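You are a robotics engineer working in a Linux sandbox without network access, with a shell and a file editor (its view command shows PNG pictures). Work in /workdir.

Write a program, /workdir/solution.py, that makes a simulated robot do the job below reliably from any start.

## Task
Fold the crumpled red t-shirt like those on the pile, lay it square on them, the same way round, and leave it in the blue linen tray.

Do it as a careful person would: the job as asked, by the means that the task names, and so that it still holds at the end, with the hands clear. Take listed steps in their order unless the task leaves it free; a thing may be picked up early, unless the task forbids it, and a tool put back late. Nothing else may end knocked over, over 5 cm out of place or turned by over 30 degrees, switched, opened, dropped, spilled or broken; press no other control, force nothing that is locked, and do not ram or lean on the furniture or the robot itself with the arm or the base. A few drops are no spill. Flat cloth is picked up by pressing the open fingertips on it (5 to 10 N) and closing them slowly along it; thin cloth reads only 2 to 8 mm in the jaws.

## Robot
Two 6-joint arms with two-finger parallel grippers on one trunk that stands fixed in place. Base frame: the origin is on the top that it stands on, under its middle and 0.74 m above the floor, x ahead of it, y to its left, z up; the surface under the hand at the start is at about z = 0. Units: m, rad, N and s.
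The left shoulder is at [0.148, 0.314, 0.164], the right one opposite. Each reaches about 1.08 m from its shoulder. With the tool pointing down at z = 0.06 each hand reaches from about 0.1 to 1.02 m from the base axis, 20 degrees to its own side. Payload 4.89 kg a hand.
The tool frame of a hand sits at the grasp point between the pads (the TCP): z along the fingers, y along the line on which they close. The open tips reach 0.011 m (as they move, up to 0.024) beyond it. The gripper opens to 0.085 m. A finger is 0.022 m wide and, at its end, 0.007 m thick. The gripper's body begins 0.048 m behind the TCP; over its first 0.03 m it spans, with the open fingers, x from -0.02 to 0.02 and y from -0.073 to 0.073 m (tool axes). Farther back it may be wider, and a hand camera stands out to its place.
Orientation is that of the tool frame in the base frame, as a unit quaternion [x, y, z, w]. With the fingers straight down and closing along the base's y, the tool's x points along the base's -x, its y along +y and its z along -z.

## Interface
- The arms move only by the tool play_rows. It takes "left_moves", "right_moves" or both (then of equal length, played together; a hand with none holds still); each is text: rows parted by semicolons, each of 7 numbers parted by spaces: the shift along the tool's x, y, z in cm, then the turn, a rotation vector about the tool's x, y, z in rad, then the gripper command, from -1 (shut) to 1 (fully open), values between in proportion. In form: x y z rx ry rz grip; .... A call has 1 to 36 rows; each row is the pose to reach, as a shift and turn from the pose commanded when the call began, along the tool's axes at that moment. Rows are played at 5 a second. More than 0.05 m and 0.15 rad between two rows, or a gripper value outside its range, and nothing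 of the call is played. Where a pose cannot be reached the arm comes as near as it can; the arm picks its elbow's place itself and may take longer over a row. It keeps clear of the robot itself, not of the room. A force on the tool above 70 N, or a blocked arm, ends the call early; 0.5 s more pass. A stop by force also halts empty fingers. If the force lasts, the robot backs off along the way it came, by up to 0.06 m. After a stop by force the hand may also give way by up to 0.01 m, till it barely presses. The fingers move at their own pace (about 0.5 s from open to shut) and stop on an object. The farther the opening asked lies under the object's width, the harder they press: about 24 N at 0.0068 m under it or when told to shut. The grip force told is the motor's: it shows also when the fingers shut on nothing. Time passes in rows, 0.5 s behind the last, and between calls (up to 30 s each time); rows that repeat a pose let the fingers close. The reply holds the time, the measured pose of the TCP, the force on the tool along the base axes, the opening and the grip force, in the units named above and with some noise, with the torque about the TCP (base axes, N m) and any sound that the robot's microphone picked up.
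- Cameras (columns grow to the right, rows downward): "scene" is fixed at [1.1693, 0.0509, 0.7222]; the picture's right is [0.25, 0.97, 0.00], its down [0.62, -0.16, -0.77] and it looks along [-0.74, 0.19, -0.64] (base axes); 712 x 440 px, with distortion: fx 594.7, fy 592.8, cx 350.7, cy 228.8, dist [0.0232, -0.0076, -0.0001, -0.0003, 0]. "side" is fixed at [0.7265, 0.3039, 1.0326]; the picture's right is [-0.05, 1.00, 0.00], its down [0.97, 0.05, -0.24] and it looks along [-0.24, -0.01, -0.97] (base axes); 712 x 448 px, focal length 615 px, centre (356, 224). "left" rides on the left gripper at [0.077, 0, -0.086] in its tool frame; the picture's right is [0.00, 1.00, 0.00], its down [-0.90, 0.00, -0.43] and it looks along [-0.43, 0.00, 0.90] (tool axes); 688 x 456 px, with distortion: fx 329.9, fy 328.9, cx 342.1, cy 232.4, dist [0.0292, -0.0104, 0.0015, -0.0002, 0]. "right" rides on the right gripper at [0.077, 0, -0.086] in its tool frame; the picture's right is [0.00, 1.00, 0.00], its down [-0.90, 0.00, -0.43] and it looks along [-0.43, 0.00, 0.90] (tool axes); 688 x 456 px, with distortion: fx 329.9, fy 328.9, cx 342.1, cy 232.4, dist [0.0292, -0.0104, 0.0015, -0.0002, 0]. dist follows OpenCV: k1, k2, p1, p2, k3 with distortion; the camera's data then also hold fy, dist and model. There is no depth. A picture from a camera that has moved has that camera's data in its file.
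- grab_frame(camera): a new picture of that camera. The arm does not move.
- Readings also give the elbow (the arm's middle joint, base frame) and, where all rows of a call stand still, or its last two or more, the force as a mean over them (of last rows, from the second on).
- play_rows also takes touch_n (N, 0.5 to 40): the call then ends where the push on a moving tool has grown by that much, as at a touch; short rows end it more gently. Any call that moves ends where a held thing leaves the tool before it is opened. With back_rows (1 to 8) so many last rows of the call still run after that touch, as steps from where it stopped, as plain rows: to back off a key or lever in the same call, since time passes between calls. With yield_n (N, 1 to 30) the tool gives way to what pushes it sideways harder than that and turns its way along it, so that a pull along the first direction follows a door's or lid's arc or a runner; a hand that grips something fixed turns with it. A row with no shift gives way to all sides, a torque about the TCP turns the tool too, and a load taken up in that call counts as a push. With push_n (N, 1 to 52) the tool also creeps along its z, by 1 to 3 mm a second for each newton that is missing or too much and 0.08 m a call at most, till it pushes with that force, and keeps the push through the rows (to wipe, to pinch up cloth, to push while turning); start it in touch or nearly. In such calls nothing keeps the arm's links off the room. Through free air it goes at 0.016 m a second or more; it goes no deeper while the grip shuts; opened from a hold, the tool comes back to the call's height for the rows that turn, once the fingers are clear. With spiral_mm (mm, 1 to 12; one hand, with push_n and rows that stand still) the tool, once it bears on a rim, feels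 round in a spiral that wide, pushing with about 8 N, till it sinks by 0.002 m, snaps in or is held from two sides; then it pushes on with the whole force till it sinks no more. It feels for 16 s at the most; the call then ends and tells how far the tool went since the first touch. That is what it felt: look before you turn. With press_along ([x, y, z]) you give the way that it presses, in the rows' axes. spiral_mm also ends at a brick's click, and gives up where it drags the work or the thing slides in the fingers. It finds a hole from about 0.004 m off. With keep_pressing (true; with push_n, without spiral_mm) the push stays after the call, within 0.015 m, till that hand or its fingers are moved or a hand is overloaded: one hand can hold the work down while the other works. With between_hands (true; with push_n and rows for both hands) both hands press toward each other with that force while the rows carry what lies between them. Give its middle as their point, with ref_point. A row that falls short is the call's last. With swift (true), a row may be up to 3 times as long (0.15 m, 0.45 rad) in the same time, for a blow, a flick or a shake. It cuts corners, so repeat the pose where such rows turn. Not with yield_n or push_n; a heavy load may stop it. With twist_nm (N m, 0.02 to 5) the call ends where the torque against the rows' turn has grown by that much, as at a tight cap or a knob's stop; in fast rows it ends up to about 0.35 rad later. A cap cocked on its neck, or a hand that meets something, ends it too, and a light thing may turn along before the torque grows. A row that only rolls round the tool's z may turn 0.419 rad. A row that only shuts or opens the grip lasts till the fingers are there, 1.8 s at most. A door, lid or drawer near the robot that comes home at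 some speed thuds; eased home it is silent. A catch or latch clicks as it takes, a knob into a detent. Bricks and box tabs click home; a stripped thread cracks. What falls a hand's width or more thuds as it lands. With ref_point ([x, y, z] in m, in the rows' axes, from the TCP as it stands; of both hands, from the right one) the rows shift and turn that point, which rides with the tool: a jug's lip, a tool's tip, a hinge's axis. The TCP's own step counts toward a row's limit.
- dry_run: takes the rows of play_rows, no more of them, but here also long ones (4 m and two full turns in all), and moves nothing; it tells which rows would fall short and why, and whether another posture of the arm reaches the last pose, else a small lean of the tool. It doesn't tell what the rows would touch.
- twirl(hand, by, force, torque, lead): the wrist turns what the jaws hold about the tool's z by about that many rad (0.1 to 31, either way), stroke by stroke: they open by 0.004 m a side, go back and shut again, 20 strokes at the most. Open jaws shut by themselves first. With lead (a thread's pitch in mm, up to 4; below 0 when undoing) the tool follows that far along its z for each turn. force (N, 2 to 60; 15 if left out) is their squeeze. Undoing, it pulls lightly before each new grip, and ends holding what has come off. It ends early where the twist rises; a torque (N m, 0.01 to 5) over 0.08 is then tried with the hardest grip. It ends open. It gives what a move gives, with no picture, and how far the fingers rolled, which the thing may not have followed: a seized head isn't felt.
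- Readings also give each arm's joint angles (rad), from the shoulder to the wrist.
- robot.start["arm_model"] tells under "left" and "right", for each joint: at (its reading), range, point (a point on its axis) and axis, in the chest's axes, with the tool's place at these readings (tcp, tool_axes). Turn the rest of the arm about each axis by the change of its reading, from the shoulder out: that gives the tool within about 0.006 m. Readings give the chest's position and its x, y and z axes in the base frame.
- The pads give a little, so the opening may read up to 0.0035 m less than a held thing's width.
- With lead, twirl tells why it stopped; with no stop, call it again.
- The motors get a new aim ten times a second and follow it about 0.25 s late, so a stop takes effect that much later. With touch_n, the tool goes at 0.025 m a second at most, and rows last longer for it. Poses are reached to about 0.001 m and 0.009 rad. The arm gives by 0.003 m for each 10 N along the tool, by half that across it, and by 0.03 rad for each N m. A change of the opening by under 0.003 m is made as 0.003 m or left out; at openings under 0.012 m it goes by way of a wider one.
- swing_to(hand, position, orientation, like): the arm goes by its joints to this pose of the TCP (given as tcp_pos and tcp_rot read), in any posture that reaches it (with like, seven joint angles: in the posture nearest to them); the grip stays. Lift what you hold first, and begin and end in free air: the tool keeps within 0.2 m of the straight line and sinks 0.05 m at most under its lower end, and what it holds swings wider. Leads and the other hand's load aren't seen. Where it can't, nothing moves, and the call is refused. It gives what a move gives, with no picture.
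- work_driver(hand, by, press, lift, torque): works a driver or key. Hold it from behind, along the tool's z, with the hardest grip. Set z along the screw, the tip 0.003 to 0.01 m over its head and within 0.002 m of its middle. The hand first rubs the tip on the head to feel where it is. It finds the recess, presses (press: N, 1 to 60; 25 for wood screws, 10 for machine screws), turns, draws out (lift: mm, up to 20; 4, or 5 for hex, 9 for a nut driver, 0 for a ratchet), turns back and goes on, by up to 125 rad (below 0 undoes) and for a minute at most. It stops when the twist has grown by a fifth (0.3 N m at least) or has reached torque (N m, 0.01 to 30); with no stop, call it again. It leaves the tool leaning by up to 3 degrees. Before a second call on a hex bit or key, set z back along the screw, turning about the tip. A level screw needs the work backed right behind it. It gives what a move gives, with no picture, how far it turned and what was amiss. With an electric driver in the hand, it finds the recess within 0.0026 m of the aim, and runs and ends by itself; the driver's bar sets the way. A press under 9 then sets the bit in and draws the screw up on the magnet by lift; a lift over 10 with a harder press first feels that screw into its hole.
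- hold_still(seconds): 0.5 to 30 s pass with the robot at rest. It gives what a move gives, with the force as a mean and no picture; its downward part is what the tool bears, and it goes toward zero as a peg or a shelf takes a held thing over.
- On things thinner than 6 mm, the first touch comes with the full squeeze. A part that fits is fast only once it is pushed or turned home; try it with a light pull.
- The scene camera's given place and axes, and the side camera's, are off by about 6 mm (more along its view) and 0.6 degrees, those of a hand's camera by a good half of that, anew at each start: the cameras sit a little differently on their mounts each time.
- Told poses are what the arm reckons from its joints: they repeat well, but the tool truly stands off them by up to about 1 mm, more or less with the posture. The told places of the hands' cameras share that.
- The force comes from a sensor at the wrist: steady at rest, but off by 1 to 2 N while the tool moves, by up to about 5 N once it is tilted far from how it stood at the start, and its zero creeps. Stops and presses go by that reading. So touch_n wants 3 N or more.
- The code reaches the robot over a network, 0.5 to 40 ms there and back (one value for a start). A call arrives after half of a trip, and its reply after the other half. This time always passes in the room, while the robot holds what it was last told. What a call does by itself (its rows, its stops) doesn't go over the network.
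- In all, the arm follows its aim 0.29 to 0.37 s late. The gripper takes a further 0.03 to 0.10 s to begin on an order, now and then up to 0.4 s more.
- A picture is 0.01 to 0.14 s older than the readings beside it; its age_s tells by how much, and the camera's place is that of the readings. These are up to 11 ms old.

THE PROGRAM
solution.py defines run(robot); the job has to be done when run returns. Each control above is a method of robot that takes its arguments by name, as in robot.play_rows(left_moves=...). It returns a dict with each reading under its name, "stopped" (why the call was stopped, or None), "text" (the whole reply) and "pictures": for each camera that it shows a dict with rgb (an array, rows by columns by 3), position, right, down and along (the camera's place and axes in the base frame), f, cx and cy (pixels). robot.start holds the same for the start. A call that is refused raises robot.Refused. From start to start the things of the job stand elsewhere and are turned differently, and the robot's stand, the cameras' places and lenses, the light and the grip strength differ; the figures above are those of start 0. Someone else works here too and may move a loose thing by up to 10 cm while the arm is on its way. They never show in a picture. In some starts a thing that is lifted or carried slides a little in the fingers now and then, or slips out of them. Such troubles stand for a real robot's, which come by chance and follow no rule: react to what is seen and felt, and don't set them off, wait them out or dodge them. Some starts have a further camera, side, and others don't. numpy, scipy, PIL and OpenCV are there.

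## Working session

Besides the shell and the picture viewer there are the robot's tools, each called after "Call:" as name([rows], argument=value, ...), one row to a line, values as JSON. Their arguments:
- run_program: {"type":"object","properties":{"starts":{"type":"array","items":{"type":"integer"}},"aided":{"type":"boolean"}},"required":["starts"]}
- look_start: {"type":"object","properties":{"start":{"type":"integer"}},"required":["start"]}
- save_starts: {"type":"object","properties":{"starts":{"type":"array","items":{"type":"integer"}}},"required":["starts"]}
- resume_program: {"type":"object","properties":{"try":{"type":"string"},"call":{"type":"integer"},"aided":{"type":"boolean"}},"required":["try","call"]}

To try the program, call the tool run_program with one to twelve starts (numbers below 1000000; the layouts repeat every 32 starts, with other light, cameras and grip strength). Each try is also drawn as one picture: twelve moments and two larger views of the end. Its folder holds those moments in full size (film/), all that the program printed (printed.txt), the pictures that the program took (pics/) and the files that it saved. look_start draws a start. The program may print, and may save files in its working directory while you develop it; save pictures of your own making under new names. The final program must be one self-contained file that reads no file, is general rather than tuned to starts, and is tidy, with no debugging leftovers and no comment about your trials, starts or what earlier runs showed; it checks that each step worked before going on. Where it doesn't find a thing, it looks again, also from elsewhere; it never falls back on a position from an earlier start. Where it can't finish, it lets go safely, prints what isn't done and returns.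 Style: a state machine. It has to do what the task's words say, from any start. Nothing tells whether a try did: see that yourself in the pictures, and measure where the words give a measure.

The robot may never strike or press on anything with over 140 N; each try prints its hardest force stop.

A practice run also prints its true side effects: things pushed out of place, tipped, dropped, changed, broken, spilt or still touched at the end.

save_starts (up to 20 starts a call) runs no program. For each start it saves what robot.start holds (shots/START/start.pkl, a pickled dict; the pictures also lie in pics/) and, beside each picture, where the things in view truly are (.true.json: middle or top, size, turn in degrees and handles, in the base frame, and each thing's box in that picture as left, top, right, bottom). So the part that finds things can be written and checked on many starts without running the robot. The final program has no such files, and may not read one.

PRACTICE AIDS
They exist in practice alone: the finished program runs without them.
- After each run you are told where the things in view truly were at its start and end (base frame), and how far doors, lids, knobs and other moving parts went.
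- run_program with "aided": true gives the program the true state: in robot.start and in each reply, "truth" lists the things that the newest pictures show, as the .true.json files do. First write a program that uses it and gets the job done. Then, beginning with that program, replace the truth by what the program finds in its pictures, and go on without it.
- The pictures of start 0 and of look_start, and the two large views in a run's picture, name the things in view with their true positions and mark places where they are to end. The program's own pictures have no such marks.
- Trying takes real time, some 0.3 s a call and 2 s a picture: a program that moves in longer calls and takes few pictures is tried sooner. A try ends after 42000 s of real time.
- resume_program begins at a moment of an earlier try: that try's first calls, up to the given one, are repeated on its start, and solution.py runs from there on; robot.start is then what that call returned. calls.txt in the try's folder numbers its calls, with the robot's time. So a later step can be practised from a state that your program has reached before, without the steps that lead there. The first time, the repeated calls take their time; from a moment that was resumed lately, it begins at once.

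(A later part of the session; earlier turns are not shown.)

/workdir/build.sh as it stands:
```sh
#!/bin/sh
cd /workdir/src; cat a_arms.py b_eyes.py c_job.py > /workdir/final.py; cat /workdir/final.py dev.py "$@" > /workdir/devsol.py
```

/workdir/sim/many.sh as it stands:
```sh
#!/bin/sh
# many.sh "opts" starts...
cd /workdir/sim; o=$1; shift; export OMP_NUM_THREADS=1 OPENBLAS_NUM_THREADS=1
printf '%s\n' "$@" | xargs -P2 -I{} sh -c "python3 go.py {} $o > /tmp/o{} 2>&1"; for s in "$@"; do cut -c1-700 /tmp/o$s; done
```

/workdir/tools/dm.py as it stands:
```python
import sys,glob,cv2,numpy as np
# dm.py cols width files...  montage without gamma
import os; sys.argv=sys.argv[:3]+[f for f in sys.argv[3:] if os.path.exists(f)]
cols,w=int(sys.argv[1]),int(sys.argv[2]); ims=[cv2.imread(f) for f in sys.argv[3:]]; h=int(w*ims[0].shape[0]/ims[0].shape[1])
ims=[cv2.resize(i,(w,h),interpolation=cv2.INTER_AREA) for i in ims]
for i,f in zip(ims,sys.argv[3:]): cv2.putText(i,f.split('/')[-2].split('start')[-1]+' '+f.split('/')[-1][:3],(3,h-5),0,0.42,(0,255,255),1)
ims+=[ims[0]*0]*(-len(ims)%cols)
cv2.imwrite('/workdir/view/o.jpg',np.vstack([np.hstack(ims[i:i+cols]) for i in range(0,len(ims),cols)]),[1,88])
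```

```bash
cd /workdir; cat src/dev.py; cat tools/st.sh; for s in 2 12; do echo == $s; ls sim/out/$s; cut -c1-220 sim/out/$s/log.txt | grep -v '^ *#' | head -70; done
```

```text
# ================================================================ development wrapper
import time as _time, pickle as _pickle, os as _os, traceback as _tb
DEV = dict(stop=None, resume=None, max_miss=1, states=30)
class _Log:
    f=None; n=0; t0=_time.time(); dir='.'; robot=None; calls=0; clock=0
def _say(*a):
    m=' '.join(str(x) for x in a)
    if _Log.f is None: _Log.f=open(_Log.dir+'/log.txt','a')
    _Log.f.write(f'{_time.time()-_Log.t0:5.0f}s t={_Log.clock:5.1f} #{_Log.calls} {m}\n'); _Log.f.flush()
def _r(v,n=3): return np.round(np.asarray(v,float),n).tolist()
def _fr(f): return f'({f.origin[0]:.3f},{f.origin[1]:.3f},{math.degrees(f.angle):.1f})'
class _Spy:
    def __init__(s,r): s.r=r; s.start=r.start; s.Refused=r.Refused
    def __getattr__(s,name):
        def call(**k):
            o=getattr(s.r,name)(**k); _Log.calls+=1; _Log.clock=o.get('clock',_Log.clock)
            if name!='grab_frame':
                m=name[:4]+' '+','.join(a for a in k if 'moves' not in a and a!='swift')
                for h in HANDS: m+=f" | {_r(o[h+'_tcp_pos'])} F{_r(o[h+'_force'],1)} g{o[h+'_finger_gap']}"
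                if o['stopped']: m+=' STOP '+o['stopped'][:80]
                for l in o['text'].split('\n'):
                    if 'reach' in l or 'sound' in l or 'heard' in l: m+='\n      ! '+l[:220]
                _say(' ',m)
                if DEV.get('film') and name=='play_rows' and min(o['left_finger_gap'],o['right_finger_gap'])<0.02 and 'push_n' not in k:
                    f=s.r.grab_frame(camera='scene'); _Log.calls+=1; cv2.imwrite(f"{_Log.dir}/c{_Log.calls:03d}_{_last.get('state','')}.jpg",(255*(f['pictures']['scene']['rgb'][:,:,::-1]/255.)**0.7).astype(np.uint8),[1,85])
            for t in o.get('truth',None) or []:
                if name=='grab_frame' and t['name']=='red staff t-shirt' and 'neck' in t and t['neck']!=getattr(s,'neck',0): s.neck=t['neck']; _say('    truth open',t['lies_open'],'neck',t['neck'],'own',t['own_corners'],'top',t['top_z']); _last.get('state')=='check' and _say('    TRUTH',[x for x in o['truth'] if 'shirt' in x['name']])
            return o
        return call
def _px(p): return ((np.asarray(p)[...,:2]-CORNER)/CELL)[...,::-1].round().astype(np.int32)
_last={}
def _show(tag,views=None,z=0.006,lines=(),dots=(),mask=None):
    views=views or _last['views']; im=np.zeros((*GRID.shape[:2],3),np.float32); n=np.zeros(GRID.shape[:2],np.float32)
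    for v in views: c,k=v.from_above(z); im+=c*k[...,None]; n+=k
    im=(np.clip(im/np.maximum(n,1)[...,None]*0.9,0,1)**0.75*255).astype(np.uint8)
    if mask is not None: cv2.drawContours(im,cv2.findContours(mask.astype(np.uint8),0,1)[0],-1,(255,255,0),1)
    for l in lines: cv2.polylines(im,[_px(l)],True,(0,255,255),1)
    for d in dots:
        if d is not None: cv2.circle(im,tuple(map(int,_px(d))),3,(0,255,0),-1)
    im=np.ascontiguousarray(im[::-1,::-1][70:520,100:660]); cv2.putText(im,tag,(4,16),0,0.55,(255,128,0),2); _Log.n+=1
    cv2.imwrite(f'{_Log.dir}/d{_Log.n:02d}_{tag.split()[0]}.jpg',im[:,:,::-1],[1,88])
def _wrap(owner,name,after):
    f=getattr(owner,name) if not isinstance(owner,dict) else owner[name]
    def g(*a,**k):
        o=f(*a,**k); after(o,*a,**k); return o
    g.__name__=name
    if isinstance(owner,dict): owner[name]=g
    else: setattr(owner,name,g)
def _cloth(o,s,views,room): _last.update(views=list(views),cloth=s,room=room,lines=[],dots=[],tag=''); _say(f'  cloth area {s.area:.3f} hidden {s.hidden:.4f} up {s.face_up} letters {s.lettered} at {_r(s.centre)}')
def _match(o,s,outline,angles): _last['lines'].append(o[0].world(outline)); _last['tag']+=f' {o[1]:.2f}'; _say(f'  match {_fr(o[0])} iou {o[1]:.3f}')
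def _laid(o,s,ends): _last['dots']+=list(o.values()); _say('  as_laid',{k:v is not None and _r(v) for k,v in o.items()})
def _flush(tag):
    if _last.get('cloth') is not None and _last.get('tag') is not None:
        r=_last['room']; _show(tag+_last['tag'],lines=_last['lines']+[r.table.world(box(r.table_half)),r.tray.world(box(TRAY_HALF))],dots=_last['dots'],mask=_last['cloth'].mask); _last['tag']=None
def _pinch(s,hands,*a,**k):
    if _last.get('dots') is not None: _last['dots']+=[s.point(h) for h in hands]
    _flush(_last.get('state','')); return _pinch0(s,hands,*a,**k)
_pinch0=Arms.pinch; Arms.pinch=_pinch
_c0=Cloth.__init__
def _c1(s,*a): _flush(_last.get('state','')) if _last.get('lines') else None; _c0(s,*a); _cloth(None,s,*a)
Cloth.__init__=_c1
def _tagged(f):
    def g(*a,**k):
        if _last.get('tag') is None: _last['tag']=''
        return f(*a,**k)
    return g
def _dbl(o,s,ends):
    _say(f'  doubled iou {o[0]:.3f} pleats {o[3]:.3f}')
    if o[1] is not None: _last['tag']+=f' d{o[0]:.2f}'; q=o[1].local(np.vstack([np.linspace(a,b,8) for a,b in zip(OUTLINE,np.roll(OUTLINE,-1,0))])); q[:,1]=np.maximum(abs(q[:,1])-o[3],0); _last['lines']=[o[2].world(q)]
_wrap(Cloth,'doubled',_tagged(_dbl)); _wrap(Cloth,'match',_tagged(_match)); _wrap(Cloth,'as_laid',_laid)
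_wrap(Cloth,'align',_tagged(lambda o,s,f,p:(_last['lines'].append(o[0].world(p)),_say(f'  align {_fr(o[0])} mm',np.nan_to_num(o[1]*1000,nan=-1).round().astype(int).tolist())))); _wrap(Cloth,'edge',lambda o,s,f,p,w:_say(f'  edge from {_r(p)} way {w}: {o:.3f}'))
_wrap(Cloth,'squared',_tagged(lambda o,s,f,sd,st:(_last['lines'].append(o[0].world(folded_outline(sd,0 if st[0]<0.2 else WAIST))),_say(f'  squared {_fr(o[0])} bulge {o[1]:.3f}'))))
_wrap(globals(),'find_tray',lambda o,v,*a:_say('  tray',_fr(o[0]),f'seen {o[1]:.2f}'))
_wrap(globals(),'find_pile',lambda o,v,t:(_say('  pile',_fr(o)),_show('pile',v,PILE_TOP,[o.world(PILE_OUTLINE)])))
_wrap(globals(),'find_table',lambda o,v,t:(_say('  table',_fr(o[0]),_r(o[1])),_show('table',v,0,[o[0].world(box(o[1])),t.world(box(TRAY_HALF))])))
def _looked(o,*a,**k):
    _last.update(seen=o)
    if DEV.get('raw') and _last.get('state') in('survey','fold_hem','measure','check','finish','fetch_tray'):
        for i,v in enumerate(o):
            n=f"{_Log.dir}/r{_Log.calls:03d}_{_last['state']}{i}"; cv2.imwrite(n+'.jpg',v.picture['rgb'][:,:,::-1],[1,95]); _pickle.dump(({k:x for k,x in v.picture.items() if k!='rgb'},cv2.imencode('.png',v.layers[...,3].astype(np.uint8))[1]),open(n+'.pkl','wb'))
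_wrap(Job,'look',_looked)
def run(robot):
    robot=_Spy(robot); job=Job(robot); state=job.survey
    if DEV['resume']:
        c=np.array(robot.start['left_tcp_pos']+robot.start['right_tcp_pos']); import glob
        S=[_pickle.load(open(f,'rb')) for p in DEV['resume'] for f in glob.glob(p)]; S=min(S,key=lambda d:np.abs(d['at']-c).max())
        F=lambda v:Frame(*v[1:]) if isinstance(v,tuple) and v[:1]==('F',) else v
        job.__dict__.update({k:F(v) for k,v in S['job'].items()}); job.room.__dict__.update({k:F(v) for k,v in S['room'].items()})
        job.arms.pose=S['pose']; job.arms.holding=S['holding']; job.arms.read(robot.start); state=getattr(job,S['state']); _Log.calls=S['calls']
        if S['cloth']: job.cloth=Cloth.__new__(Cloth); job.cloth.__dict__.update(S['cloth']); job.cloth.evidence=1.0*job.cloth.mask-job.cloth.clear
    DEV.get('setup',lambda j:None)(job)
    for _ in range(DEV['states']):
        name=state.__name__; _say('STATE',name); _last['state']=name
        P=lambda d:{k:('F',v.origin,v.angle) if isinstance(v,Frame) else v for k,v in d.items() if k not in('robot','room','arms','cloth','finals','option')}
        o=job.arms.reply
        _pickle.dump(dict(at=np.array(list(o['left_tcp_pos'])+list(o['right_tcp_pos'])),job=P(job.__dict__),room=P(job.room.__dict__),pose=job.arms.pose,holding=job.arms.holding,state=name,calls=_Log.calls,
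                          cloth=job.cloth and {k:v for k,v in job.cloth.__dict__.items() if k!='evidence'}),open(f'{_Log.dir}/s{_Log.calls:03d}_{name}.pkl','wb'))
        if name==DEV['stop'] or _Log.clock>DEV.get('tmax',1e9) and name in('pull_out','trail','spread','recover'): break
        try:
            state=state()
            if name=='check': _show('check',_last['seen'],0.06,[job.pile.world(PILE_OUTLINE)])
        except Trouble as t:
            _say('TROUBLE',name,t)
            if job.misses>=DEV['max_miss']: break
            state=job.recover
        except Exception: _say(_tb.format_exc()); break
        if state is None: break
    _flush('end'); _say('END'); _Log.f.close(); _Log.f=None
#!/bin/sh
for d in "$@"; do echo "== $d"; grep "STATE\|TROUBLE\|Trace\|Error" $d/log.txt | sed 's/.* t= *\([0-9]*\)\.[0-9] #\([0-9]*\) STATE \(.*\)/\3(\1,#\2)/; s/.*TROUBLE \(.*\)/[\1]/' | tr '\n' ' '; echo; done
== 2
d01_pile.jpg
d02_table.jpg
d03_pull_out.jpg
d04_take_far_end.jpg
d05_take_far_end.jpg
d06_take_far_end.jpg
d07_spread.jpg
d08_pull_out.jpg
d09_take_far_end.jpg
film.jpg
log.txt
s000_survey.pkl
s005_pull_out.pkl
s011_trail.pkl
s012_take_far_end.pkl
s018_trail.pkl
s019_take_far_end.pkl
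s027_trail.pkl
s028_take_far_end.pkl
s034_lay_open.pkl
s037_assess.pkl
s040_spread.pkl
s043_draw_flat.pkl
s046_assess.pkl
s049_pull_out.pkl
s052_trail.pkl
s053_take_far_end.pkl
    0s t=  0.0 #0 STATE survey
    2s t=  1.7 #1   play  | [0.45, 0.346, 0.619] F[0.1, 0.0, -0.2] g0.085 | [0.45, -0.246, 0.619] F[0.1, 0.1, -0.1] g0.085
    2s t=  1.7 #3   tray (0.558,0.482,2.8) seen 0.92
    3s t=  3.4 #4   play  | [0.558, 0.463, 0.528] F[0.2, -0.3, -0.0] g0.085 | [0.406, -0.42, 0.445] F[-0.8, -0.0, 0.8] g0.085
    4s t=  3.4 #5   tray (0.557,0.481,2.7) seen 1.00
    4s t=  3.4 #5   pile (0.556,0.484,3.0)
    4s t=  3.4 #5   table (0.326,0.075,-0.2) [0.465, 0.589]
    5s t=  3.4 #5   cloth area 0.044 hidden 0.0000 up False letters False at [0.618, 0.002]
    5s t=  3.4 #5 STATE pull_out
    6s t=  5.1 #6   play  | [0.618, 0.189, 0.399] F[-0.1, -0.1, 0.1] g0.085 | [0.618, -0.184, 0.399] F[0.3, -0.3, -0.3] g0.085
    6s t=  5.1 #8   cloth area 0.047 hidden 0.0000 up False letters False at [0.614, 0.007]
    8s t=  7.6 #9   play  | [0.702, 0.046, 0.025] F[-0.3, -0.2, -0.0] g0.0425 | [0.4, -0.42, 0.446] F[0.1, 0.0, 0.1] g0.085
    9s t=  9.3 #10   play  | [0.702, 0.046, 0.025] F[0.7, -0.7, 0.1] g0.003 | [0.4, -0.42, 0.446] F[0.1, 0.0, -0.3] g0.085
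   11s t= 10.8 #11   play  | [0.658, 0.026, 0.322] F[0.9, -0.1, -1.1] g0.003 | [0.4, -0.42, 0.446] F[0.4, 0.4, -0.1] g0.085
   11s t= 10.8 #11 STATE trail
   14s t= 17.1 #12   play  | [0.881, 0.244, 0.291] F[-0.4, -0.0, -1.4] g0.003 | [0.4, -0.42, 0.446] F[-0.3, 0.3, 0.2] g0.085
   14s t= 17.1 #12 STATE take_far_end
   14s t= 18.8 #13   play  | [0.881, 0.244, 0.291] F[0.1, 0.6, -1.3] g0.003 | [0.419, -0.086, 0.499] F[-0.4, 0.3, -0.0] g0.085
   15s t= 18.8 #14   cloth area 0.028 hidden 0.0020 up False letters False at [0.707, 0.15]
   15s t= 21.3 #15   play  | [0.881, 0.244, 0.291] F[0.6, -1.0, -0.6] g0.003 | [0.582, 0.158, 0.025] F[-0.5, 0.1, 0.7] g0.0425
   16s t= 23.0 #16   play  | [0.881, 0.244, 0.291] F[-0.1, 0.4, -1.8] g0.003 | [0.582, 0.158, 0.025] F[-0.4, -0.3, -0.2] g0.003
   17s t= 26.7 #17   play  | [0.468, 0.144, 0.637] F[0.1, -0.1, -1.7] g0.003 | [0.48, -0.156, 0.641] F[0.6, -0.1, -1.2] g0.003
   18s t= 28.2 #18   play  | [0.468, 0.144, 0.637] F[-0.3, 0.3, 0.1] g0.0425 | [0.48, -0.156, 0.641] F[-0.7, 0.1, -2.1] g0.003
   18s t= 28.2 #18 STATE trail
   20s t= 33.7 #19   play  | [0.4, 0.42, 0.446] F[0.7, 0.7, -0.3] g0.085 | [0.746, -0.505, 0.292] F[0.3, 0.3, -0.8] g0.003
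   20s t= 33.7 #19 STATE take_far_end
   21s t= 35.4 #20   play  | [0.417, -0.021, 0.499] F[1.0, -0.7, -0.2] g0.085 | [0.746, -0.505, 0.292] F[0.5, 0.5, -0.4] g0.003
   21s t= 35.4 #21   cloth area 0.067 hidden 0.0022 up False letters True at [0.506, -0.188]
   22s t= 38.3 #22   play  | [0.312, -0.135, 0.025] F[-0.0, 0.0, 0.2] g0.0425 | [0.746, -0.505, 0.292] F[-0.5, 0.2, -1.3] g0.003
   22s t= 40.0 #23   play  | [0.312, -0.135, 0.025] F[0.5, 0.2, 0.1] g0.003 | [0.746, -0.505, 0.292] F[0.9, 0.7, 0.3] g0.003
   23s t= 43.9 #24   play  | [0.48, 0.333, 0.641] F[-0.1, -1.6, -0.9] g0.003 | [0.474, -0.334, 0.64] F[-0.1, 2.4, -0.6] g0.003
   24s t= 45.3 #25   play touch_n | [0.48, 0.355, 0.641] F[-0.3, -10.7, -1.4] g0.003 | [0.474, -0.356, 0.64] F[-0.5, 10.5, -0.5] g0.003 STOP touch
   24s t= 46.6 #26   play  | [0.468, 0.144, 0.717] F[0.1, 0.2, -0.5] g0.003 | [0.468, -0.144, 0.717] F[-0.0, -0.1, -0.5] g0.003
   25s t= 48.1 #27   play  | [0.468, 0.144, 0.717] F[-0.0, 0.6, -1.7] g0.003 | [0.468, -0.144, 0.717] F[-0.1, 0.0, 0.1] g0.0425
   25s t= 48.1 #27 STATE trail
   27s t= 53.8 #28   play  | [0.881, 0.244, 0.291] F[-0.6, 0.4, -0.5] g0.003 | [0.4, -0.42, 0.446] F[0.0, 0.4, 0.7] g0.085
   27s t= 53.8 #28 STATE take_far_end
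   27s t= 55.5 #29   play  | [0.881, 0.244, 0.291] F[-0.3, -0.5, -0.7] g0.003 | [0.418, -0.086, 0.499] F[-0.3, 0.1, 0.5] g0.085
   28s t= 55.5 #30   cloth area 0.102 hidden 0.0016 up False letters False at [0.59, 0.054]
   28s t= 58.2 #31   play  | [0.881, 0.244, 0.291] F[-0.5, -1.0, -0.9] g0.003 | [0.349, -0.003, 0.025] F[0.2, 0.2, 0.5] g0.0425
   28s t= 59.9 #32   play  | [0.881, 0.244, 0.291] F[-0.5, 0.2, -0.4] g0.003 | [0.349, -0.003, 0.025] F[-0.1, -0.0, -0.4] g0.003
   30s t= 64.1 #33   play  | [0.474, 0.342, 0.64] F[0.3, -1.4, -0.8] g0.003 | [0.48, -0.342, 0.641] F[0.1, 1.3, -0.1] g0.003
   30s t= 66.4 #34   play touch_n | [0.474, 0.389, 0.64] F[0.3, -9.2, -1.1] g0.003 | [0.48, -0.389, 0.641] F[0.7, 8.7, -0.7] g0.003 STOP touch
   30s t= 66.4 #34 STATE lay_open
   31s t= 68.9 #35   play  | [0.85, 0.273, 0.528] F[-0.2, -3.1, -0.9] g0.003 | [0.85, -0.493, 0.528] F[0.2, 3.4, -0.8] g0.003
   32s t= 71.8 #36   play  | [0.349, 0.273, 0.033] F[0.6, -2.7, -0.4] g0.003 | [0.349, -0.493, 0.033] F[0.2, 2.5, -0.1] g0.003
   32s t= 73.1 #37   play  | [0.349, 0.273, 0.143] F[0.6, 0.6, -0.4] g0.0425 | [0.349, -0.493, 0.143] F[-0.3, -0.1, 0.6] g0.0425
   32s t= 73.1 #37 STATE assess
   33s t= 76.0 #38   play  | [0.54, 0.116, 0.579] F[0.4, -0.5, 0.3] g0.085 | [0.54, -0.336, 0.579] F[0.1, -0.0, -0.4] g0.085
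   33s t= 76.0 #40   cloth area 0.200 hidden 0.0000 up False letters False at [0.466, -0.085]
   34s t= 76.0 #40   doubled iou 0.889 pleats 0.022
   34s t= 76.0 #40   as_laid {('sleeve', 1): [0.343, 0.23], ('shoulder', 1): [0.395, 0.218], ('hem', -1): [0.319, -0.428], ('sleeve', -1): [0.644, -0.257], ('shoulder', -1): [0.701, -0.127]}
   34s t= 76.0 #40 STATE spread
   38s t= 80.3 #41   play  | [0.637, -0.261, 0.028] F[0.0, -0.6, -0.0] g0.0425 | [0.326, -0.424, 0.028] F[-0.2, -0.1, -0.7] g0.0425
   38s t= 82.0 #42   play  | [0.637, -0.261, 0.027] F[-0.3, -0.2, 0.2] g0.003 | [0.326, -0.424, 0.027] F[0.1, 0.3, -0.5] g0.003
   40s t= 88.0 #43   play  | [0.404, -0.367, 0.637] F[4.3, 0.6, -0.8] g0.003 | [0.838, -0.284, 0.643] F[-5.0, -0.8, -0.4] g0.003
   40s t= 88.0 #43 STATE draw_flat
   40s t= 89.3 #44   play touch_n | [0.384, -0.372, 0.637] F[12.9, 3.2, -1.3] g0.003 | [0.854, -0.279, 0.637] F[-13.6, -3.0, -0.6] g0.003 STOP touch
   41s t= 92.8 #45   play  | [0.094, 0.132, 0.032] F[13.3, 3.1, 0.3] g0.003 | [0.56, 0.258, 0.034] F[-12.9, -2.7, -1.0] g0.003
   42s t= 94.1 #46   play  | [0.094, 0.132, 0.142] F[0.2, -0.1, -0.2] g0.0425 | [0.56, 0.258, 0.144] F[-0.3, -0.2, -0.9] g0.0425
   42s t= 94.1 #46 STATE assess
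   42s t= 96.2 #47   play  | [0.4, 0.136, 0.579] F[1.0, -0.2, -0.6] g0.085 | [0.4, -0.316, 0.579] F[-0.0, -0.1, 0.1] g0.085
   43s t= 96.2 #49   cloth area 0.148 hidden 0.0000 up False letters False at [0.397, -0.018]
   44s t= 96.2 #49   doubled iou 0.587 pleats 0.069
   44s t= 96.2 #49   as_laid {}
   44s t= 96.2 #49 STATE pull_out
   45s t= 99.5 #50   play  | [0.268, 0.164, 0.027] F[0.6, -0.1, 0.5] g0.0425 | [0.4, -0.42, 0.446] F[0.2, -0.2, -0.3] g0.085
   45s t=101.2 #51   play  | [0.268, 0.164, 0.027] F[-0.4, -0.2, -0.4] g0.003 | [0.4, -0.42, 0.446] F[0.6, 0.3, -0.5] g0.085
   46s t=102.7 #52   play  | [0.331, 0.075, 0.322] F[1.0, -0.3, -0.7] g0.003 | [0.4, -0.42, 0.446] F[0.6, 0.1, -0.6] g0.085
   46s t=102.7 #52 STATE trail
== 12
d01_pile.jpg
d02_table.jpg
d03_pull_out.jpg
d04_take_far_end.jpg
d05_take_far_end.jpg
d06_spread.jpg
d07_pull_out.jpg
d08_take_far_end.jpg
d09_take_far_end.jpg
film.jpg
log.txt
s000_survey.pkl
s005_pull_out.pkl
s011_trail.pkl
s012_take_far_end.pkl
s018_trail.pkl
s019_take_far_end.pkl
s025_lay_open.pkl
s028_assess.pkl
s031_spread.pkl
s034_draw_flat.pkl
s037_assess.pkl
s040_pull_out.pkl
s043_trail.pkl
s044_take_far_end.pkl
s052_trail.pkl
s053_take_far_end.pkl
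    0s t=  0.0 #0 STATE survey
    2s t=  1.7 #1   play  | [0.45, 0.346, 0.619] F[0.0, 0.4, 0.3] g0.085 | [0.45, -0.246, 0.619] F[0.1, -0.4, -0.3] g0.085
    2s t=  1.7 #3   tray (0.581,0.478,1.1) seen 0.90
    2s t=  3.4 #4   play  | [0.581, 0.458, 0.528] F[-0.5, -0.2, -0.5] g0.085 | [0.406, -0.42, 0.445] F[0.5, -0.2, -0.9] g0.085
    3s t=  3.4 #5   tray (0.580,0.475,1.0) seen 1.00
    3s t=  3.4 #5   pile (0.579,0.477,1.1)
    3s t=  3.4 #5   table (0.350,0.078,0.4) [0.463, 0.59]
    4s t=  3.4 #5   cloth area 0.045 hidden 0.0000 up False letters False at [0.684, 0.091]
    4s t=  3.4 #5 STATE pull_out
    4s t=  5.1 #6   play  | [0.684, 0.278, 0.399] F[-0.6, -0.5, -0.3] g0.085 | [0.684, -0.095, 0.399] F[1.4, -0.1, 0.2] g0.085
    4s t=  5.1 #8   cloth area 0.045 hidden 0.0000 up False letters False at [0.683, 0.09]
    5s t=  7.6 #9   play  | [0.595, 0.15, 0.025] F[0.4, -0.0, 0.5] g0.0425 | [0.4, -0.42, 0.446] F[-0.1, -0.2, 0.3] g0.085
    6s t=  9.3 #10   play  | [0.595, 0.15, 0.025] F[0.5, 0.4, 0.0] g0.003 | [0.4, -0.42, 0.446] F[0.8, 0.1, 0.4] g0.085
    7s t= 10.8 #11   play  | [0.639, 0.12, 0.322] F[0.3, 0.0, -0.9] g0.003 | [0.4, -0.42, 0.446] F[-0.4, 0.7, -0.0] g0.085
    7s t= 10.8 #11 STATE trail
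   11s t= 17.1 #12   play  | [0.881, 0.244, 0.291] F[0.5, -0.4, -2.1] g0.003 | [0.4, -0.42, 0.446] F[-0.0, 0.3, -0.0] g0.085
   11s t= 17.1 #12 STATE take_far_end
   12s t= 18.8 #13   play  | [0.881, 0.244, 0.291] F[-0.3, -0.0, -1.3] g0.003 | [0.418, -0.086, 0.499] F[0.7, -0.4, -0.0] g0.085
   12s t= 18.8 #14   cloth area 0.016 hidden 0.0009 up False letters False at [0.753, 0.154]
   13s t= 21.5 #15   play  | [0.881, 0.244, 0.291] F[0.1, -0.4, -1.3] g0.003 | [0.675, 0.135, 0.025] F[0.2, -0.2, 0.6] g0.0425
   14s t= 23.2 #16   play  | [0.881, 0.244, 0.291] F[-0.4, 0.6, -1.2] g0.003 | [0.675, 0.135, 0.025] F[0.1, -0.0, 0.1] g0.003
   16s t= 26.9 #17   play  | [0.468, 0.144, 0.637] F[0.3, -0.5, -0.8] g0.003 | [0.48, -0.156, 0.641] F[0.4, 0.4, -0.2] g0.003
   18s t= 28.4 #18   play  | [0.468, 0.144, 0.637] F[0.2, -0.3, 0.2] g0.0425 | [0.48, -0.156, 0.641] F[0.1, 0.2, -1.2] g0.003
   18s t= 28.4 #18 STATE trail
   21s t= 33.9 #19   play  | [0.4, 0.42, 0.446] F[-0.9, 0.1, 0.2] g0.085 | [0.746, -0.485, 0.292] F[0.4, 0.4, -1.5] g0.003
   21s t= 33.9 #19 STATE take_far_end
   22s t= 35.6 #20   play  | [0.417, -0.0, 0.499] F[0.6, -0.1, 0.3] g0.085 | [0.746, -0.485, 0.292] F[-0.4, 0.2, -0.5] g0.003
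   23s t= 35.6 #21   cloth area 0.066 hidden 0.0025 up True letters True at [0.549, -0.161]
   24s t= 37.5 #22   play  | [0.518, 0.041, 0.025] F[-0.1, -0.1, -0.5] g0.0425 | [0.746, -0.485, 0.292] F[-0.1, 0.0, -0.2] g0.003
   25s t= 39.2 #23   play  | [0.518, 0.041, 0.025] F[-0.1, -0.7, 0.3] g0.003 | [0.746, -0.485, 0.292] F[-0.2, 0.7, -0.5] g0.003
   26s t= 42.7 #24   play  | [0.48, 0.341, 0.642] F[-0.4, -1.3, -0.2] g0.003 | [0.474, -0.341, 0.641] F[0.1, 1.5, -0.7] g0.003
   27s t= 44.5 #25   play touch_n | [0.48, 0.372, 0.642] F[0.6, -10.0, -1.1] g0.003 | [0.474, -0.372, 0.641] F[0.6, 9.4, -0.7] g0.003 STOP touch
   27s t= 44.5 #25 STATE lay_open
   28s t= 47.0 #26   play  | [0.798, 0.306, 0.529] F[0.3, -3.3, -0.8] g0.003 | [0.887, -0.407, 0.525] F[-0.5, 3.5, -0.8] g0.003
   29s t= 49.9 #27   play  | [0.3, 0.241, 0.033] F[0.9, -2.5, 0.9] g0.003 | [0.394, -0.472, 0.033] F[-0.8, 2.9, 0.2] g0.003
   30s t= 51.2 #28   play  | [0.3, 0.241, 0.143] F[0.1, -0.3, -0.2] g0.0425 | [0.394, -0.472, 0.143] F[-0.1, 0.1, -0.1] g0.0425
   30s t= 51.2 #28 STATE assess
   30s t= 54.1 #29   play  | [0.54, 0.136, 0.579] F[0.7, -0.1, 0.1] g0.085 | [0.54, -0.316, 0.579] F[0.0, -0.0, 0.3] g0.085
   31s t= 54.1 #31   cloth area 0.130 hidden 0.0000 up False letters False at [0.454, -0.076]
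   32s t= 54.1 #31   doubled iou 0.817 pleats 0.101
   32s t= 54.1 #31   as_laid {('hem', 1): [0.284, 0.199], ('sleeve', 1): [0.613, 0.092], ('shoulder', 1): [0.648, 0.032], ('sleeve', -1): [0.383, -0.438], ('shoulder', -1): [0.383, -0.438]}
   32s t= 54.1 #31 STATE spread
   35s t= 58.4 #32   play  | [0.288, 0.197, 0.027] F[-0.3, -0.4, 0.1] g0.0425 | [0.613, 0.092, 0.025] F[0.1, -0.6, -0.1] g0.0425
   35s t= 60.1 #33   play  | [0.288, 0.197, 0.027] F[0.3, -1.0, -1.0] g0.003 | [0.613, 0.092, 0.025] F[-0.3, 0.0, 0.2] g0.003
   37s t= 64.8 #34   play  | [0.463, 0.41, 0.651] F[-7.3, -7.9, -0.6] g0.003 | [0.139, 0.078, 0.651] F[7.5, 7.9, -1.3] g0.003
   37s t= 64.8 #34 STATE draw_flat
   38s t= 66.8 #35   play touch_n | [0.489, 0.437, 0.651] F[-13.5, -13.9, -0.1] g0.003 | [0.113, 0.05, 0.651] F[13.2, 13.3, -1.5] g0.003 STOP touch
   39s t= 70.3 #36   play  | [0.785, -0.092, 0.033] F[-6.5, -6.2, 0.3] g0.003 | [0.431, -0.464, 0.034] F[7.9, 7.7, -0.8] g0.003
   40s t= 71.6 #37   play  | [0.785, -0.092, 0.143] F[-0.0, 0.8, -0.4] g0.0425 | [0.431, -0.464, 0.144] F[-0.1, -0.4, 0.1] g0.0425
   40s t= 71.6 #37 STATE assess
   41s t= 75.1 #38   play  | [0.4, 0.156, 0.579] F[-0.7, 0.2, 0.2] g0.085 | [0.4, -0.296, 0.579] F[-0.2, -0.5, 0.1] g0.085
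   41s t= 75.1 #40   cloth area 0.175 hidden 0.0000 up False letters False at [0.478, -0.12]
   42s t= 75.1 #40   doubled iou 0.661 pleats 0.084
   42s t= 75.1 #40   as_laid {}
   42s t= 75.1 #40 STATE pull_out
   43s t= 78.2 #41   play  | [0.258, 0.125, 0.025] F[-0.1, -0.2, -0.6] g0.0425 | [0.4, -0.42, 0.446] F[0.4, 0.1, -0.1] g0.085
   44s t= 79.9 #42   play  | [0.258, 0.125, 0.025] F[0.4, -0.5, 0.6] g0.003 | [0.4, -0.42, 0.446] F[-0.1, 0.4, 0.2] g0.085
   44s t= 81.6 #43   play  | [0.368, 0.002, 0.322] F[-0.1, 0.2, -0.1] g0.003 | [0.4, -0.42, 0.446] F[0.1, -0.2, -0.6] g0.085
   44s t= 81.6 #43 STATE trail
   47s t= 87.5 #44   play  | [0.881, 0.244, 0.291] F[0.1, 0.6, -0.8] g0.003 | [0.4, -0.42, 0.446] F[-0.4, 0.2, -0.3] g0.085
   47s t= 87.5 #44 STATE take_far_end
   48s t= 89.2 #45   play  | [0.881, 0.244, 0.291] F[0.3, 0.4, -0.5] g0.003 | [0.419, -0.086, 0.499] F[0.2, 0.2, -0.2] g0.085
   48s t= 89.2 #46   cloth area 0.095 hidden 0.0018 up False letters False at [0.612, 0.073]
   49s t= 91.9 #47   play  | [0.881, 0.244, 0.291] F[-0.9, -0.8, -0.3] g0.003 | [0.43, -0.021, 0.025] F[0.4, -0.0, -0.5] g0.0425
   50s t= 93.6 #48   play  | [0.881, 0.244, 0.291] F[-0.4, -0.3, -0.0] g0.003 | [0.43, -0.021, 0.025] F[0.3, 0.5, -0.4] g0.003
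   52s t= 97.5 #49   play  | [0.474, 0.313, 0.64] F[-0.5, -0.8, -0.5] g0.003 | [0.474, -0.32, 0.641] F[-0.2, 0.3, -0.7] g0.003
   53s t= 99.7 #50   play touch_n | [0.474, 0.356, 0.64] F[0.2, -9.2, -0.7] g0.003 | [0.474, -0.362, 0.641] F[0.0, 9.3, -1.1] g0.003 STOP touch
   54s t=101.0 #51   play  | [0.468, 0.144, 0.717] F[-0.1, -1.0, 0.4] g0.003 | [0.468, -0.15, 0.718] F[0.5, 0.2, -0.8] g0.003
   55s t=102.5 #52   play  | [0.468, 0.144, 0.717] F[0.4, -0.6, -0.8] g0.0425 | [0.468, -0.15, 0.718] F[0.4, -0.1, -1.8] g0.003
   55s t=102.5 #52 STATE trail
```

```bash
cd /workdir; rm -f view/o.jpg; python3 tools/dm.py 2 1120 sim/out/2/d07_spread.jpg sim/out/2/d08_pull_out.jpg sim/out/12/d06_spread.jpg sim/out/12/d07_pull_out.jpg; cat sim/world.py | head -150
```

```text
"""Stand-in for the robot and the room, on the quick cloth model."""
import sys, os, json, pickle, math, glob, time, numpy as np, cv2
from scipy.spatial.transform import Rotation as Rot, Slerp
import cloth as C
from cloth import X,V,W,PIN,PT,NOC,UV,tri,K,BOX,CNT,CYL,FH
ns={}; exec(open('/workdir/exp/base.py').read(),ns); arm,apart,tipf=ns['arm'],ns['apart'],ns['tip']
H=('left','right'); CAM=np.array([[0,1,0],[-0.9027,0,-0.4303],[-0.4303,0,0.9027]]).T
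RED=(150,72,74)
def texture(front):
    t=np.zeros((700,760,3),np.uint8); t[:]=RED; P=lambda x,y:(int(380+x*1000),int(y*1000))
    if front:
        cv2.rectangle(t,P(-.055,.455),P(.055,.475),(215,220,205),-1); cv2.circle(t,P(0,.465),38,(215,220,205),-1); cv2.circle(t,P(0,.465),32,(215,190,75),-1)
        for x in np.arange(-.092,.09,.0125): cv2.rectangle(t,P(x,.394),P(x+.007,.41),(200,190,180),-1)
        cv2.ellipse(t,P(0,.65),(73,90),0,180,360,(125,60,62),3)
    for s in(-1,1): cv2.line(t,P(s*.242,.412),P(s*.2,.618),(115,62,64),2)
    return t
TEX=[texture(0),texture(1)]
def boxtris(c,ax,h,n=1):
    out=[]; g=np.linspace(-1,1,n+1)
    for a in range(3):
        b,d=(a+1)%3,(a+2)%3
        for s in(-1,1):
            p=lambda i,j:c+ax[a]*h[a]*s+ax[b]*h[b]*g[i]+ax[d]*h[d]*g[j]
            for i in range(n):
                for j in range(n): out+=[[p(i,j),p(i+1,j),p(i+1,j+1)],[p(i,j),p(i+1,j+1),p(i,j+1)]]
    return np.array(out)
def axes(a): return np.array([[math.cos(a),math.sin(a),0],[-math.sin(a),math.cos(a),0],[0,0,1]])
class World:
    class Refused(Exception): pass
    def __init__(s,st,out=None,slip=0.0):
        s.rg=rg=np.random.default_rng(st); s.st=st; s.out=out; s.slip=slip; s.notes=[]; s.frames=[]; s.t=0.0; s.npic=0; s.asleep=0
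        base=pickle.load(open(f'/workdir/shots/{st%32}/start.pkl','rb'))
        th=sum([json.load(open(g))['things'] for g in glob.glob(f'/workdir/shots/{st%32}/pics/*.true.json')],[])
        p=max([x for x in th if x['name']=='folded staff t-shirt'],key=lambda x:x['centre'][2]); heap=[x for x in th if x['name']=='red staff t-shirt'][0]['centre']
        s.pile=np.array(p['centre'][:2]+[0.]); s.pa=axes(math.radians(p['yaw']-90)); A=s.ta=axes(-math.pi/4 if p['yaw']<70 else 0.)
        u,w,_=A@s.pile; far=u+rg.uniform(0.215,0.27); far=max(far,0.79) if p['yaw']>70 else far; left=w+rg.uniform(0.175,0.19)
        s.boxes=[(A[0]*(far-0.465)+A[1]*(left-0.59)+[0,0,-0.02],A,np.array([0.465,0.59,0.02]),(222,230,220),14),(s.pile+[0,0,0.0045],s.pa,np.array([0.195,0.16,0.0045]),(85,120,170),3),
                 (s.pile+s.pa[0]*0.015+[0,0,0.025],s.pa,np.array([0.171,0.143,0.018]),RED,3),(np.array([0,0,-0.84]),np.eye(3),np.array([3,3,0.1]),(130,135,128),16),
                 (A[0]*(far-0.275-0.6)+A[1]*(left+0.35)+[0,0,0.1],A,np.array([0.6,0.35,0.02]),(100,140,130),8)]
        for k,(c,ax,h,_,_) in enumerate(s.boxes): BOX[k,0,:3]=c; BOX[k,1:3,:3]=ax[:2]; BOX[k,3,:3]=h
        CNT[3]=len(s.boxes); CYL[:3]=[[0.06,0.42,0.24,0.075],[0.06,-0.42,0.24,0.075],[0,0,0.3,0.035]]
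        T=[boxtris(c,ax,h,n) for c,ax,h,_,n in s.boxes]; s.col=np.vstack([np.tile(b[3],(len(t),1)) for b,t in zip(s.boxes,T)]); s.static=np.vstack(T)
        o=np.array([[-.143,.303],[.143,.303],[.143,.64],[.073,.675],[0,.66],[-.073,.675],[-.143,.64]]); s.puv=np.array([[[0,.45],o[k],o[(k+1)%7]] for k in range(7)])
        s.ptri=s.pile+(0.489-s.puv[...,1:])*s.pa[0]+s.puv[...,:1]*s.pa[1]+[0,0,0.0435]
        s.cams={k:{a:b for a,b in v.items() if a!='rgb'}|{'shape':v['rgb'].shape[:2]} for k,v in base['pictures'].items()}
        s.err={k:(rg.normal(0,0.002 if k in H else 0.0035,3),Rot.from_rotvec(rg.normal(0,0.0035 if k in H else 0.006,3))) for k in s.cams}
        s.gain=rg.uniform(0.7,1.1)*rg.uniform(0.94,1.06,3)
        s.p={h:np.array(base[h+'_tcp_pos'],float) for h in H}; s.R={h:Rot.from_quat(base[h+'_tcp_rot']) for h in H}
        s.gap={h:0.085 for h in H}; s.g={h:1.0 for h in H}; s.hold={h:None for h in H}; s.F={h:np.zeros(3) for h in H}; s.base=base; s.home=s.pile.copy()
        s.crumple(heap); s.start=dict(base,**s.reply(None)); s.start['pictures']={c:s.picture(c) for c in s.cams}
    def crumple(s,at):
        f=f'/workdir/sim/heaps/{s.st}.npy'; rg=s.rg; PIN[:]=-1; W[:]=1; NOC[:]=0; V[:]=0; C.XR[:]=9
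        if os.path.exists(f): X[:]=np.load(f); return
        rg=np.random.default_rng(s.st+999); a=rg.uniform(0,6.28); q=(UV-[0,0.34])@axes(a)[:2,:2]; n=CNT[3]; keep=BOX[0].copy(); BOX[0,3,:2]=5; CNT[3]=1; cy=CYL.copy(); CYL[:]=9
        X[:,0]=0.5+0.03*np.sin(q[:,0]*14+a); X[:,1]=q[:,0]*0.95; X[:,2]=q[:,1]+0.5; i=np.argmin(np.linalg.norm(q-[rg.uniform(-.15,.15),rg.uniform(.1,.3)],axis=1)); PIN[i]=2; W[i]=0; PT[i]=X[i]
        d=C.PAR[2]; C.PAR[2]=5
        for k in range(120): K['step'](10)
        for k in range(400):
            PT[i,2]-=0.004; PT[i,:2]+=0.002*np.array([math.cos(k*0.06+a),math.sin(k*0.05)]); K['step'](10)
            if PT[i,2]<0.13: break
        PIN[:]=-1; W[:]=1
        for k in range(100): K['step'](10)
        X[:,:2]+=np.array(at[:2])-(X[:,:2].min(0)+X[:,:2].max(0))/2; C.PAR[2]=d; CNT[3]=n; BOX[0]=keep; CYL[:]=cy; V[:]=0
        for k in range(60): K['step'](10)
        os.makedirs('/workdir/sim/heaps',exist_ok=True); np.save(f,X)
    def note(s,m):
        if not s.notes or s.notes[-1][1][:14]!=m[:14]: s.notes.append((round(s.t,1),m))
    def render(s,pos,M,f,cx,cy,shape,own=None):
        if getattr(s,'dirty',0): s.static=np.vstack([boxtris(c,ax,h,n) for c,ax,h,_,n in s.boxes]); s.dirty=False
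        h,w=shape; parts=[X[tri,:3],s.ptri,s.static]; col=[np.tile(RED,(len(tri)+7,1)),s.col]
        ang=np.linspace(0,2*math.pi,9); ring=np.cos(ang)[:,None]*M[:,0]+np.sin(ang)[:,None]*M[:,1]
        for k in (H if own!='none' else ()):
            S=arm(k,s.p[k],s.R[k])[0][:-3]; S=S[:-9] if own==k else S
            T=np.array([[[q[:3],q[:3]+ring[j]*q[3],q[:3]+ring[j+1]*q[3]] for j in range(8)] for q in S]).reshape(-1,3,3); parts.append(T); col.append(np.tile((150,155,155),(len(T),1)))
            A=s.R[k].as_matrix().T; tp=tipf(s.gap[k]/0.0425-1)
            for sg in(-1,1):
                for c,hh in(([0,sg*(s.gap[k]/2+0.0035),tp-0.019],[0.011,0.0035,0.019]),([0,sg*(s.gap[k]/2+0.012),tp-0.045],[0.012,0.009,0.02])):
                    parts.append(boxtris(s.p[k]+np.array(c)@A,A,hh)); col.append(np.tile((35,36,36),(12,1)))
        parts.append(boxtris(np.array([-0.03,0,0.4]),np.eye(3),[0.015,0.015,0.4],3)); col.append(np.tile((60,65,80),(108,1)))
        T=np.vstack(parts); col=np.vstack(col).astype('f4'); q=(T-pos)@M; z=np.where(q[...,2]>0.012,1/np.maximum(q[...,2],1e-6),-1); n=len(T)
        C.RT[:n,:,0]=np.clip(q[...,0]*z*f+cx,-1e5,1e5); C.RT[:n,:,1]=np.clip(q[...,1]*z*f+cy,-1e5,1e5); C.RT[:n,:,2]=z; C.ZB[:]=0; C.ID[:]=n-1; K['raster'](n,w,h)
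        I=C.ID[:h,:w]; B=C.BA[:h,:w,:3]; N=np.cross(T[:,1]-T[:,0],T[:,2]-T[:,0]); N/=np.linalg.norm(N,axis=1)[:,None]+1e-12; face=(N*(pos-T[:,0])).sum(1)>0; N[~face]*=-1
        im=col[I]; m=I<len(tri)+7; uv=(np.vstack([UV[tri],s.puv])[I[m]]*B[m][...,None]).sum(1); face[len(tri):]=True
        r,c=np.clip((uv[:,1]*1000).astype(int),0,699),np.clip((uv[:,0]*1000+380).astype(int),0,759)
        im[m]=np.where(face[I[m]][:,None],TEX[1][r,c],TEX[0][r,c]); im*=(0.68+0.32*N@[0.2,0.15,0.97])[I][...,None]
        d=1/np.maximum(C.ZB[:h,:w],0.2); im*=(1-np.clip((d-cv2.GaussianBlur(d,(0,0),3))*40,0,0.3))[...,None]
        return im
    def picture(s,c):
        k=dict(s.cams[c]); shape=k.pop('shape')
        if c in H: M=s.R[c].as_matrix()@CAM; pos=s.p[c]+s.R[c].apply([0.077,0,-0.086])
        else: M=np.array([k['right'],k['down'],k['along']]).T; pos=np.array(k['position'])
        k.update(position=pos.tolist(),right=M[:,0].tolist(),down=M[:,1].tolist(),along=M[:,2].tolist(),fy=k['f'],dist=np.zeros(5))
        e,r=s.err[c]; im=s.render(pos+M@e,M@r.as_matrix(),k['f'],k['cx'],k['cy'],shape,c)
        k['rgb']=np.clip(cv2.GaussianBlur(im*s.gain,(0,0),0.7)+s.rg.normal(0,2,im.shape),0,255).astype(np.uint8); return k
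    def film(s,tag=''):
        if s.out is None: return
        t=np.array([0.45,0.08,0.15]); pos=t+s.ta[0]*1.1+s.ta[1]*-0.55+[0,0,1.0]; al=(t-pos)/np.linalg.norm(t-pos); rt=np.cross(al,[0,0,1]); rt/=np.linalg.norm(rt)
        im=s.render(pos,np.stack([rt,np.cross(al,rt),al],1),400,175,135,(250,350)).clip(0,255).astype(np.uint8)
        cv2.putText(im,f'{s.t:.1f} {tag}',(3,12),0,0.42,(255,255,0),1); s.frames.append(im)
    def top(s,c=None,f=560):
        c=np.array([0.45,0.08,0]) if c is None else c
        im=s.render(c+[0,0,1.6],np.array([[0,-1,0],[-1,0,0],[0,0,-1.]]).T,f,175,125,(250,350),'none').clip(0,255).astype(np.uint8)
        return im
    def grab_frame(s,camera):
        if camera not in s.cams: raise s.Refused('no such camera')
        s.npic+=1; return {'pictures':{camera:s.picture(camera)},'stopped':None}
    def reply(s,stop,text=''):
        o={'stopped':stop,'text':text,'clock':round(s.t,1),'pictures':{}}
        for h in H:
            o[h+'_tcp_pos']=s.p[h].round(4).tolist(); o[h+'_tcp_rot']=s.R[h].as_quat().round(4).tolist(); o[h+'_force']=(s.F[h]+s.rg.normal(0,0.4,3)).round(1).tolist(); o[h+'_finger_gap']=round(s.gap[h],4)
        return o
    def ground(s,p):
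        for c,ax,h,_,_ in s.boxes[2::-1]:
            if (np.abs(ax[:2]@(p-c))<h[:2]).all(): return c[2]+h[2]
        return -0.74
    def drop(s,h):
        m=PIN==H.index(h); PIN[m]=-1; W[m]=1; s.hold[h]=None; s.free=s.t
    def shove(s):
        for h in H:
            tp=tipf(s.gap[h]/0.0425-1); t=s.p[h]+s.R[h].apply([0,0,tp])
            if t[2]<0.012 and s.gap[h]>0.05 and s.hold[h] is None:
                q=s.pa[:2]@(t-s.pile); e=np.array([0.206,0.171])-np.abs(q)
                if (e>0).all():
                    a=e.argmin(); d=-np.sign(q[a])*e[a]*s.pa[a]
                    if e[a]>0.012: s.note('HIT tray from above'); continue
                    on=(np.abs((X[:,:3]-s.pile)@s.pa[:2].T)<[0.2,0.165]).all(1)&(X[:,2]>0.008)
                    if on.mean()>0.7: on[:]=True
                    X[on,:3]+=d; s.pile=s.pile+d; s.ptri=s.ptri+d; s.dirty=True
                    for k in(1,2): s.boxes[k]=(s.boxes[k][0]+d,*s.boxes[k][1:]); BOX[k,0,:3]+=d
    def tick(s,ms=20):
        s.t+=ms/1000; lost=False; s.shove()
        for k,h in enumerate(H):
            want=(s.g[h]+1)*0.0425; old=s.gap[h]; s.gap[h]=float(np.clip(want,old-0.17*ms/1000,old+0.17*ms/1000)); tp=tipf(s.gap[h]/0.0425-1); M=s.R[h].as_matrix()
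            if s.hold[h] is None and s.gap[h]<old-1e-5 and want<0.056 and old>0.012 and s.p[h][2]-s.ground(s.p[h])<0.055:
                q=(X[:,:3]-s.p[h])@M; m=np.flatnonzero((np.abs(q[:,0])<0.017)&(np.abs(q[:,1])<old/2+0.006)&(q[:,2]>-0.03)&(q[:,2]<tp+0.009)&(PIN<0))
                if len(m):
                    a=q[m].copy(); b=a.copy(); b[:,1]*=0.08; b[:,2]=np.minimum(a[:,2]+0.024-tp,0.024)-np.clip(old/2-np.abs(a[:,1]),0,1)*0.9-0.002
                    s.hold[h]=(m,a,b,old); PIN[m]=k; W[m]=0
            if s.hold[h] is not None:
                m,a,b,g0=s.hold[h]; s.gap[h]=max(s.gap[h],0.003)
                if s.gap[h]>old+1e-5 and s.gap[h]>0.012: s.drop(h)
                elif np.linalg.norm(s.F[h])>25 and s.p[h][2]>0.1 or (s.p[h][2]>0.15 and s.rg.random()<s.slip*ms/1000): s.drop(h); lost=True; s.note(f'slip {h} {np.linalg.norm(s.F[h]):.0f} N')
                else:
                    f=min(1,(g0-s.gap[h])/(g0-0.003)); PT[m,:3]=(a+(b-a)*f)@M.T+s.p[h]; PT[m,2]=np.maximum(PT[m,2],s.ground(s.p[h])+0.002)
        P=X[PIN>=0,:3]; NOC[:]=0
        if len(P): NOC[:]=np.linalg.norm(X[:,None,:3]-P[None],axis=2).min(1)<0.012
        moving=len(P) and np.abs(PT[PIN>=0]-X[PIN>=0]).max()>2e-5
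        s.asleep=0 if moving or np.sort(np.abs(V).max(1))[-8]>0.012 or getattr(s,'free',0)>s.t-0.3 else s.asleep+1
        if s.asleep<10:
            FH[:]=0; K['step'](ms); s.busy=getattr(s,'busy',0)+ms/1000
```

View /workdir/view/o.jpg

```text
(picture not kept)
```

```bash
cd /workdir; cat sim/go.py; ./build.sh; time sim/many.sh "states=9 'flat=(0.5,-0.06,-100,1)'" 2 12
```

```text
import sys,shutil,os,time; from world import *
st=int(sys.argv[1]); opt=eval('dict('+','.join(sys.argv[2:])+')'); d=f'/workdir/sim/out/{st}'; shutil.rmtree(d,ignore_errors=True); os.makedirs(d)
g={}; exec(compile(open('/workdir/devsol.py').read(),'/workdir/devsol.py','exec'),g); g['_Log'].dir=d; g['DEV'].update(opt)
w=World(st,out=1,slip=opt.get('slip',0))
if opt.get('flat'):
    x,y,a,f=opt['flat']; q=np.c_[UV[:,1]-0.34,UV[:,0]*f]@axes(math.radians(a))[:2,:2]; X[:,:2]=q+[x,y]; X[:,2]=0.003; V[:]=0
w.every=opt.get('every',5); t=time.time(); g['run'](w)
w.frames.append(w.top(w.pile,800)); w.save(d+'/film.jpg',6)
print(st,f'{time.time()-t:.0f}s t={w.t:.0f}',w.verdict(),w.notes[:5]); print('  ',' '.join(l.split('STATE')[1].strip() if 'STATE' in l else '['+l.split('TROUBLE')[1].strip()+']' for l in open(d+'/log.txt') if 'STATE' in l or 'TROUBLE' in l))
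2 11s t=25 (np.False_, 'tray 0.000 edges(near far right left) [ 27.9 -11.2  70.8 -57.4] fill 0.06 neck [-0.13  -0.819  0.002] up False top 0.037') []
   survey assess fold_side fold_hem measure fetch_tray
12 11s t=26 (np.False_, 'tray 0.000 edges(near far right left) [ 27.6 -12.3  70.1 -57.5] fill 0.07 neck [-0.118 -0.816  0.003] up False top 0.037') []
   survey assess fold_side fold_hem measure fetch_tray
real	0m13.750s
user	0m23.028s
sys	0m1.252s
```

```bash
cd /workdir; tail -n 22 sim/out/2/log.txt | cut -c1-250
```

```text
   11s t= 25.4 #25   edge from [0.42, 0.0] way (0, 1): 0.141
   11s t= 25.4 #25   edge from [0.48, 0.0] way (0, 1): 0.135
   11s t= 25.4 #25   edge from [0.54, 0.0] way (0, 1): 0.135
   11s t= 25.4 #25   edge from [0.55, 0.08] way (1, 0): 0.095
   11s t= 25.4 #25   edge from [0.55, 0.06] way (1, 0): 0.090
   11s t= 25.4 #25   edge from [0.55, -0.06] way (1, 0): 0.105
   11s t= 25.4 #25   edge from [0.55, -0.08] way (1, 0): 0.103
   11s t= 25.4 #25   squared (0.600,0.276,256.0) bulge 0.002
   11s t= 25.4 #25   edge from [0.45, 0.1] way (-1, 0): 0.173
   11s t= 25.4 #25   edge from [0.45, -0.1] way (-1, 0): 0.163
   11s t= 25.4 #25   edge from [0.518, 0.0] way (0, 1): 0.143
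   11s t= 25.4 #25   edge from [0.312, 0.0] way (0, 1): 0.139
   11s t= 25.4 #25 STATE fetch_tray
   11s t= 25.4 #25 Traceback (most recent call last):
  File "/workdir/devsol.py", line 1691, in run
    state=state()
  File "/workdir/devsol.py", line 1518, in fetch_tray
    room.tray, self.carriers = ways[k]
                               ~~~~^^^
TypeError: only integer scalar arrays can be converted to a scalar index

   11s t= 25.4 #25 END
```

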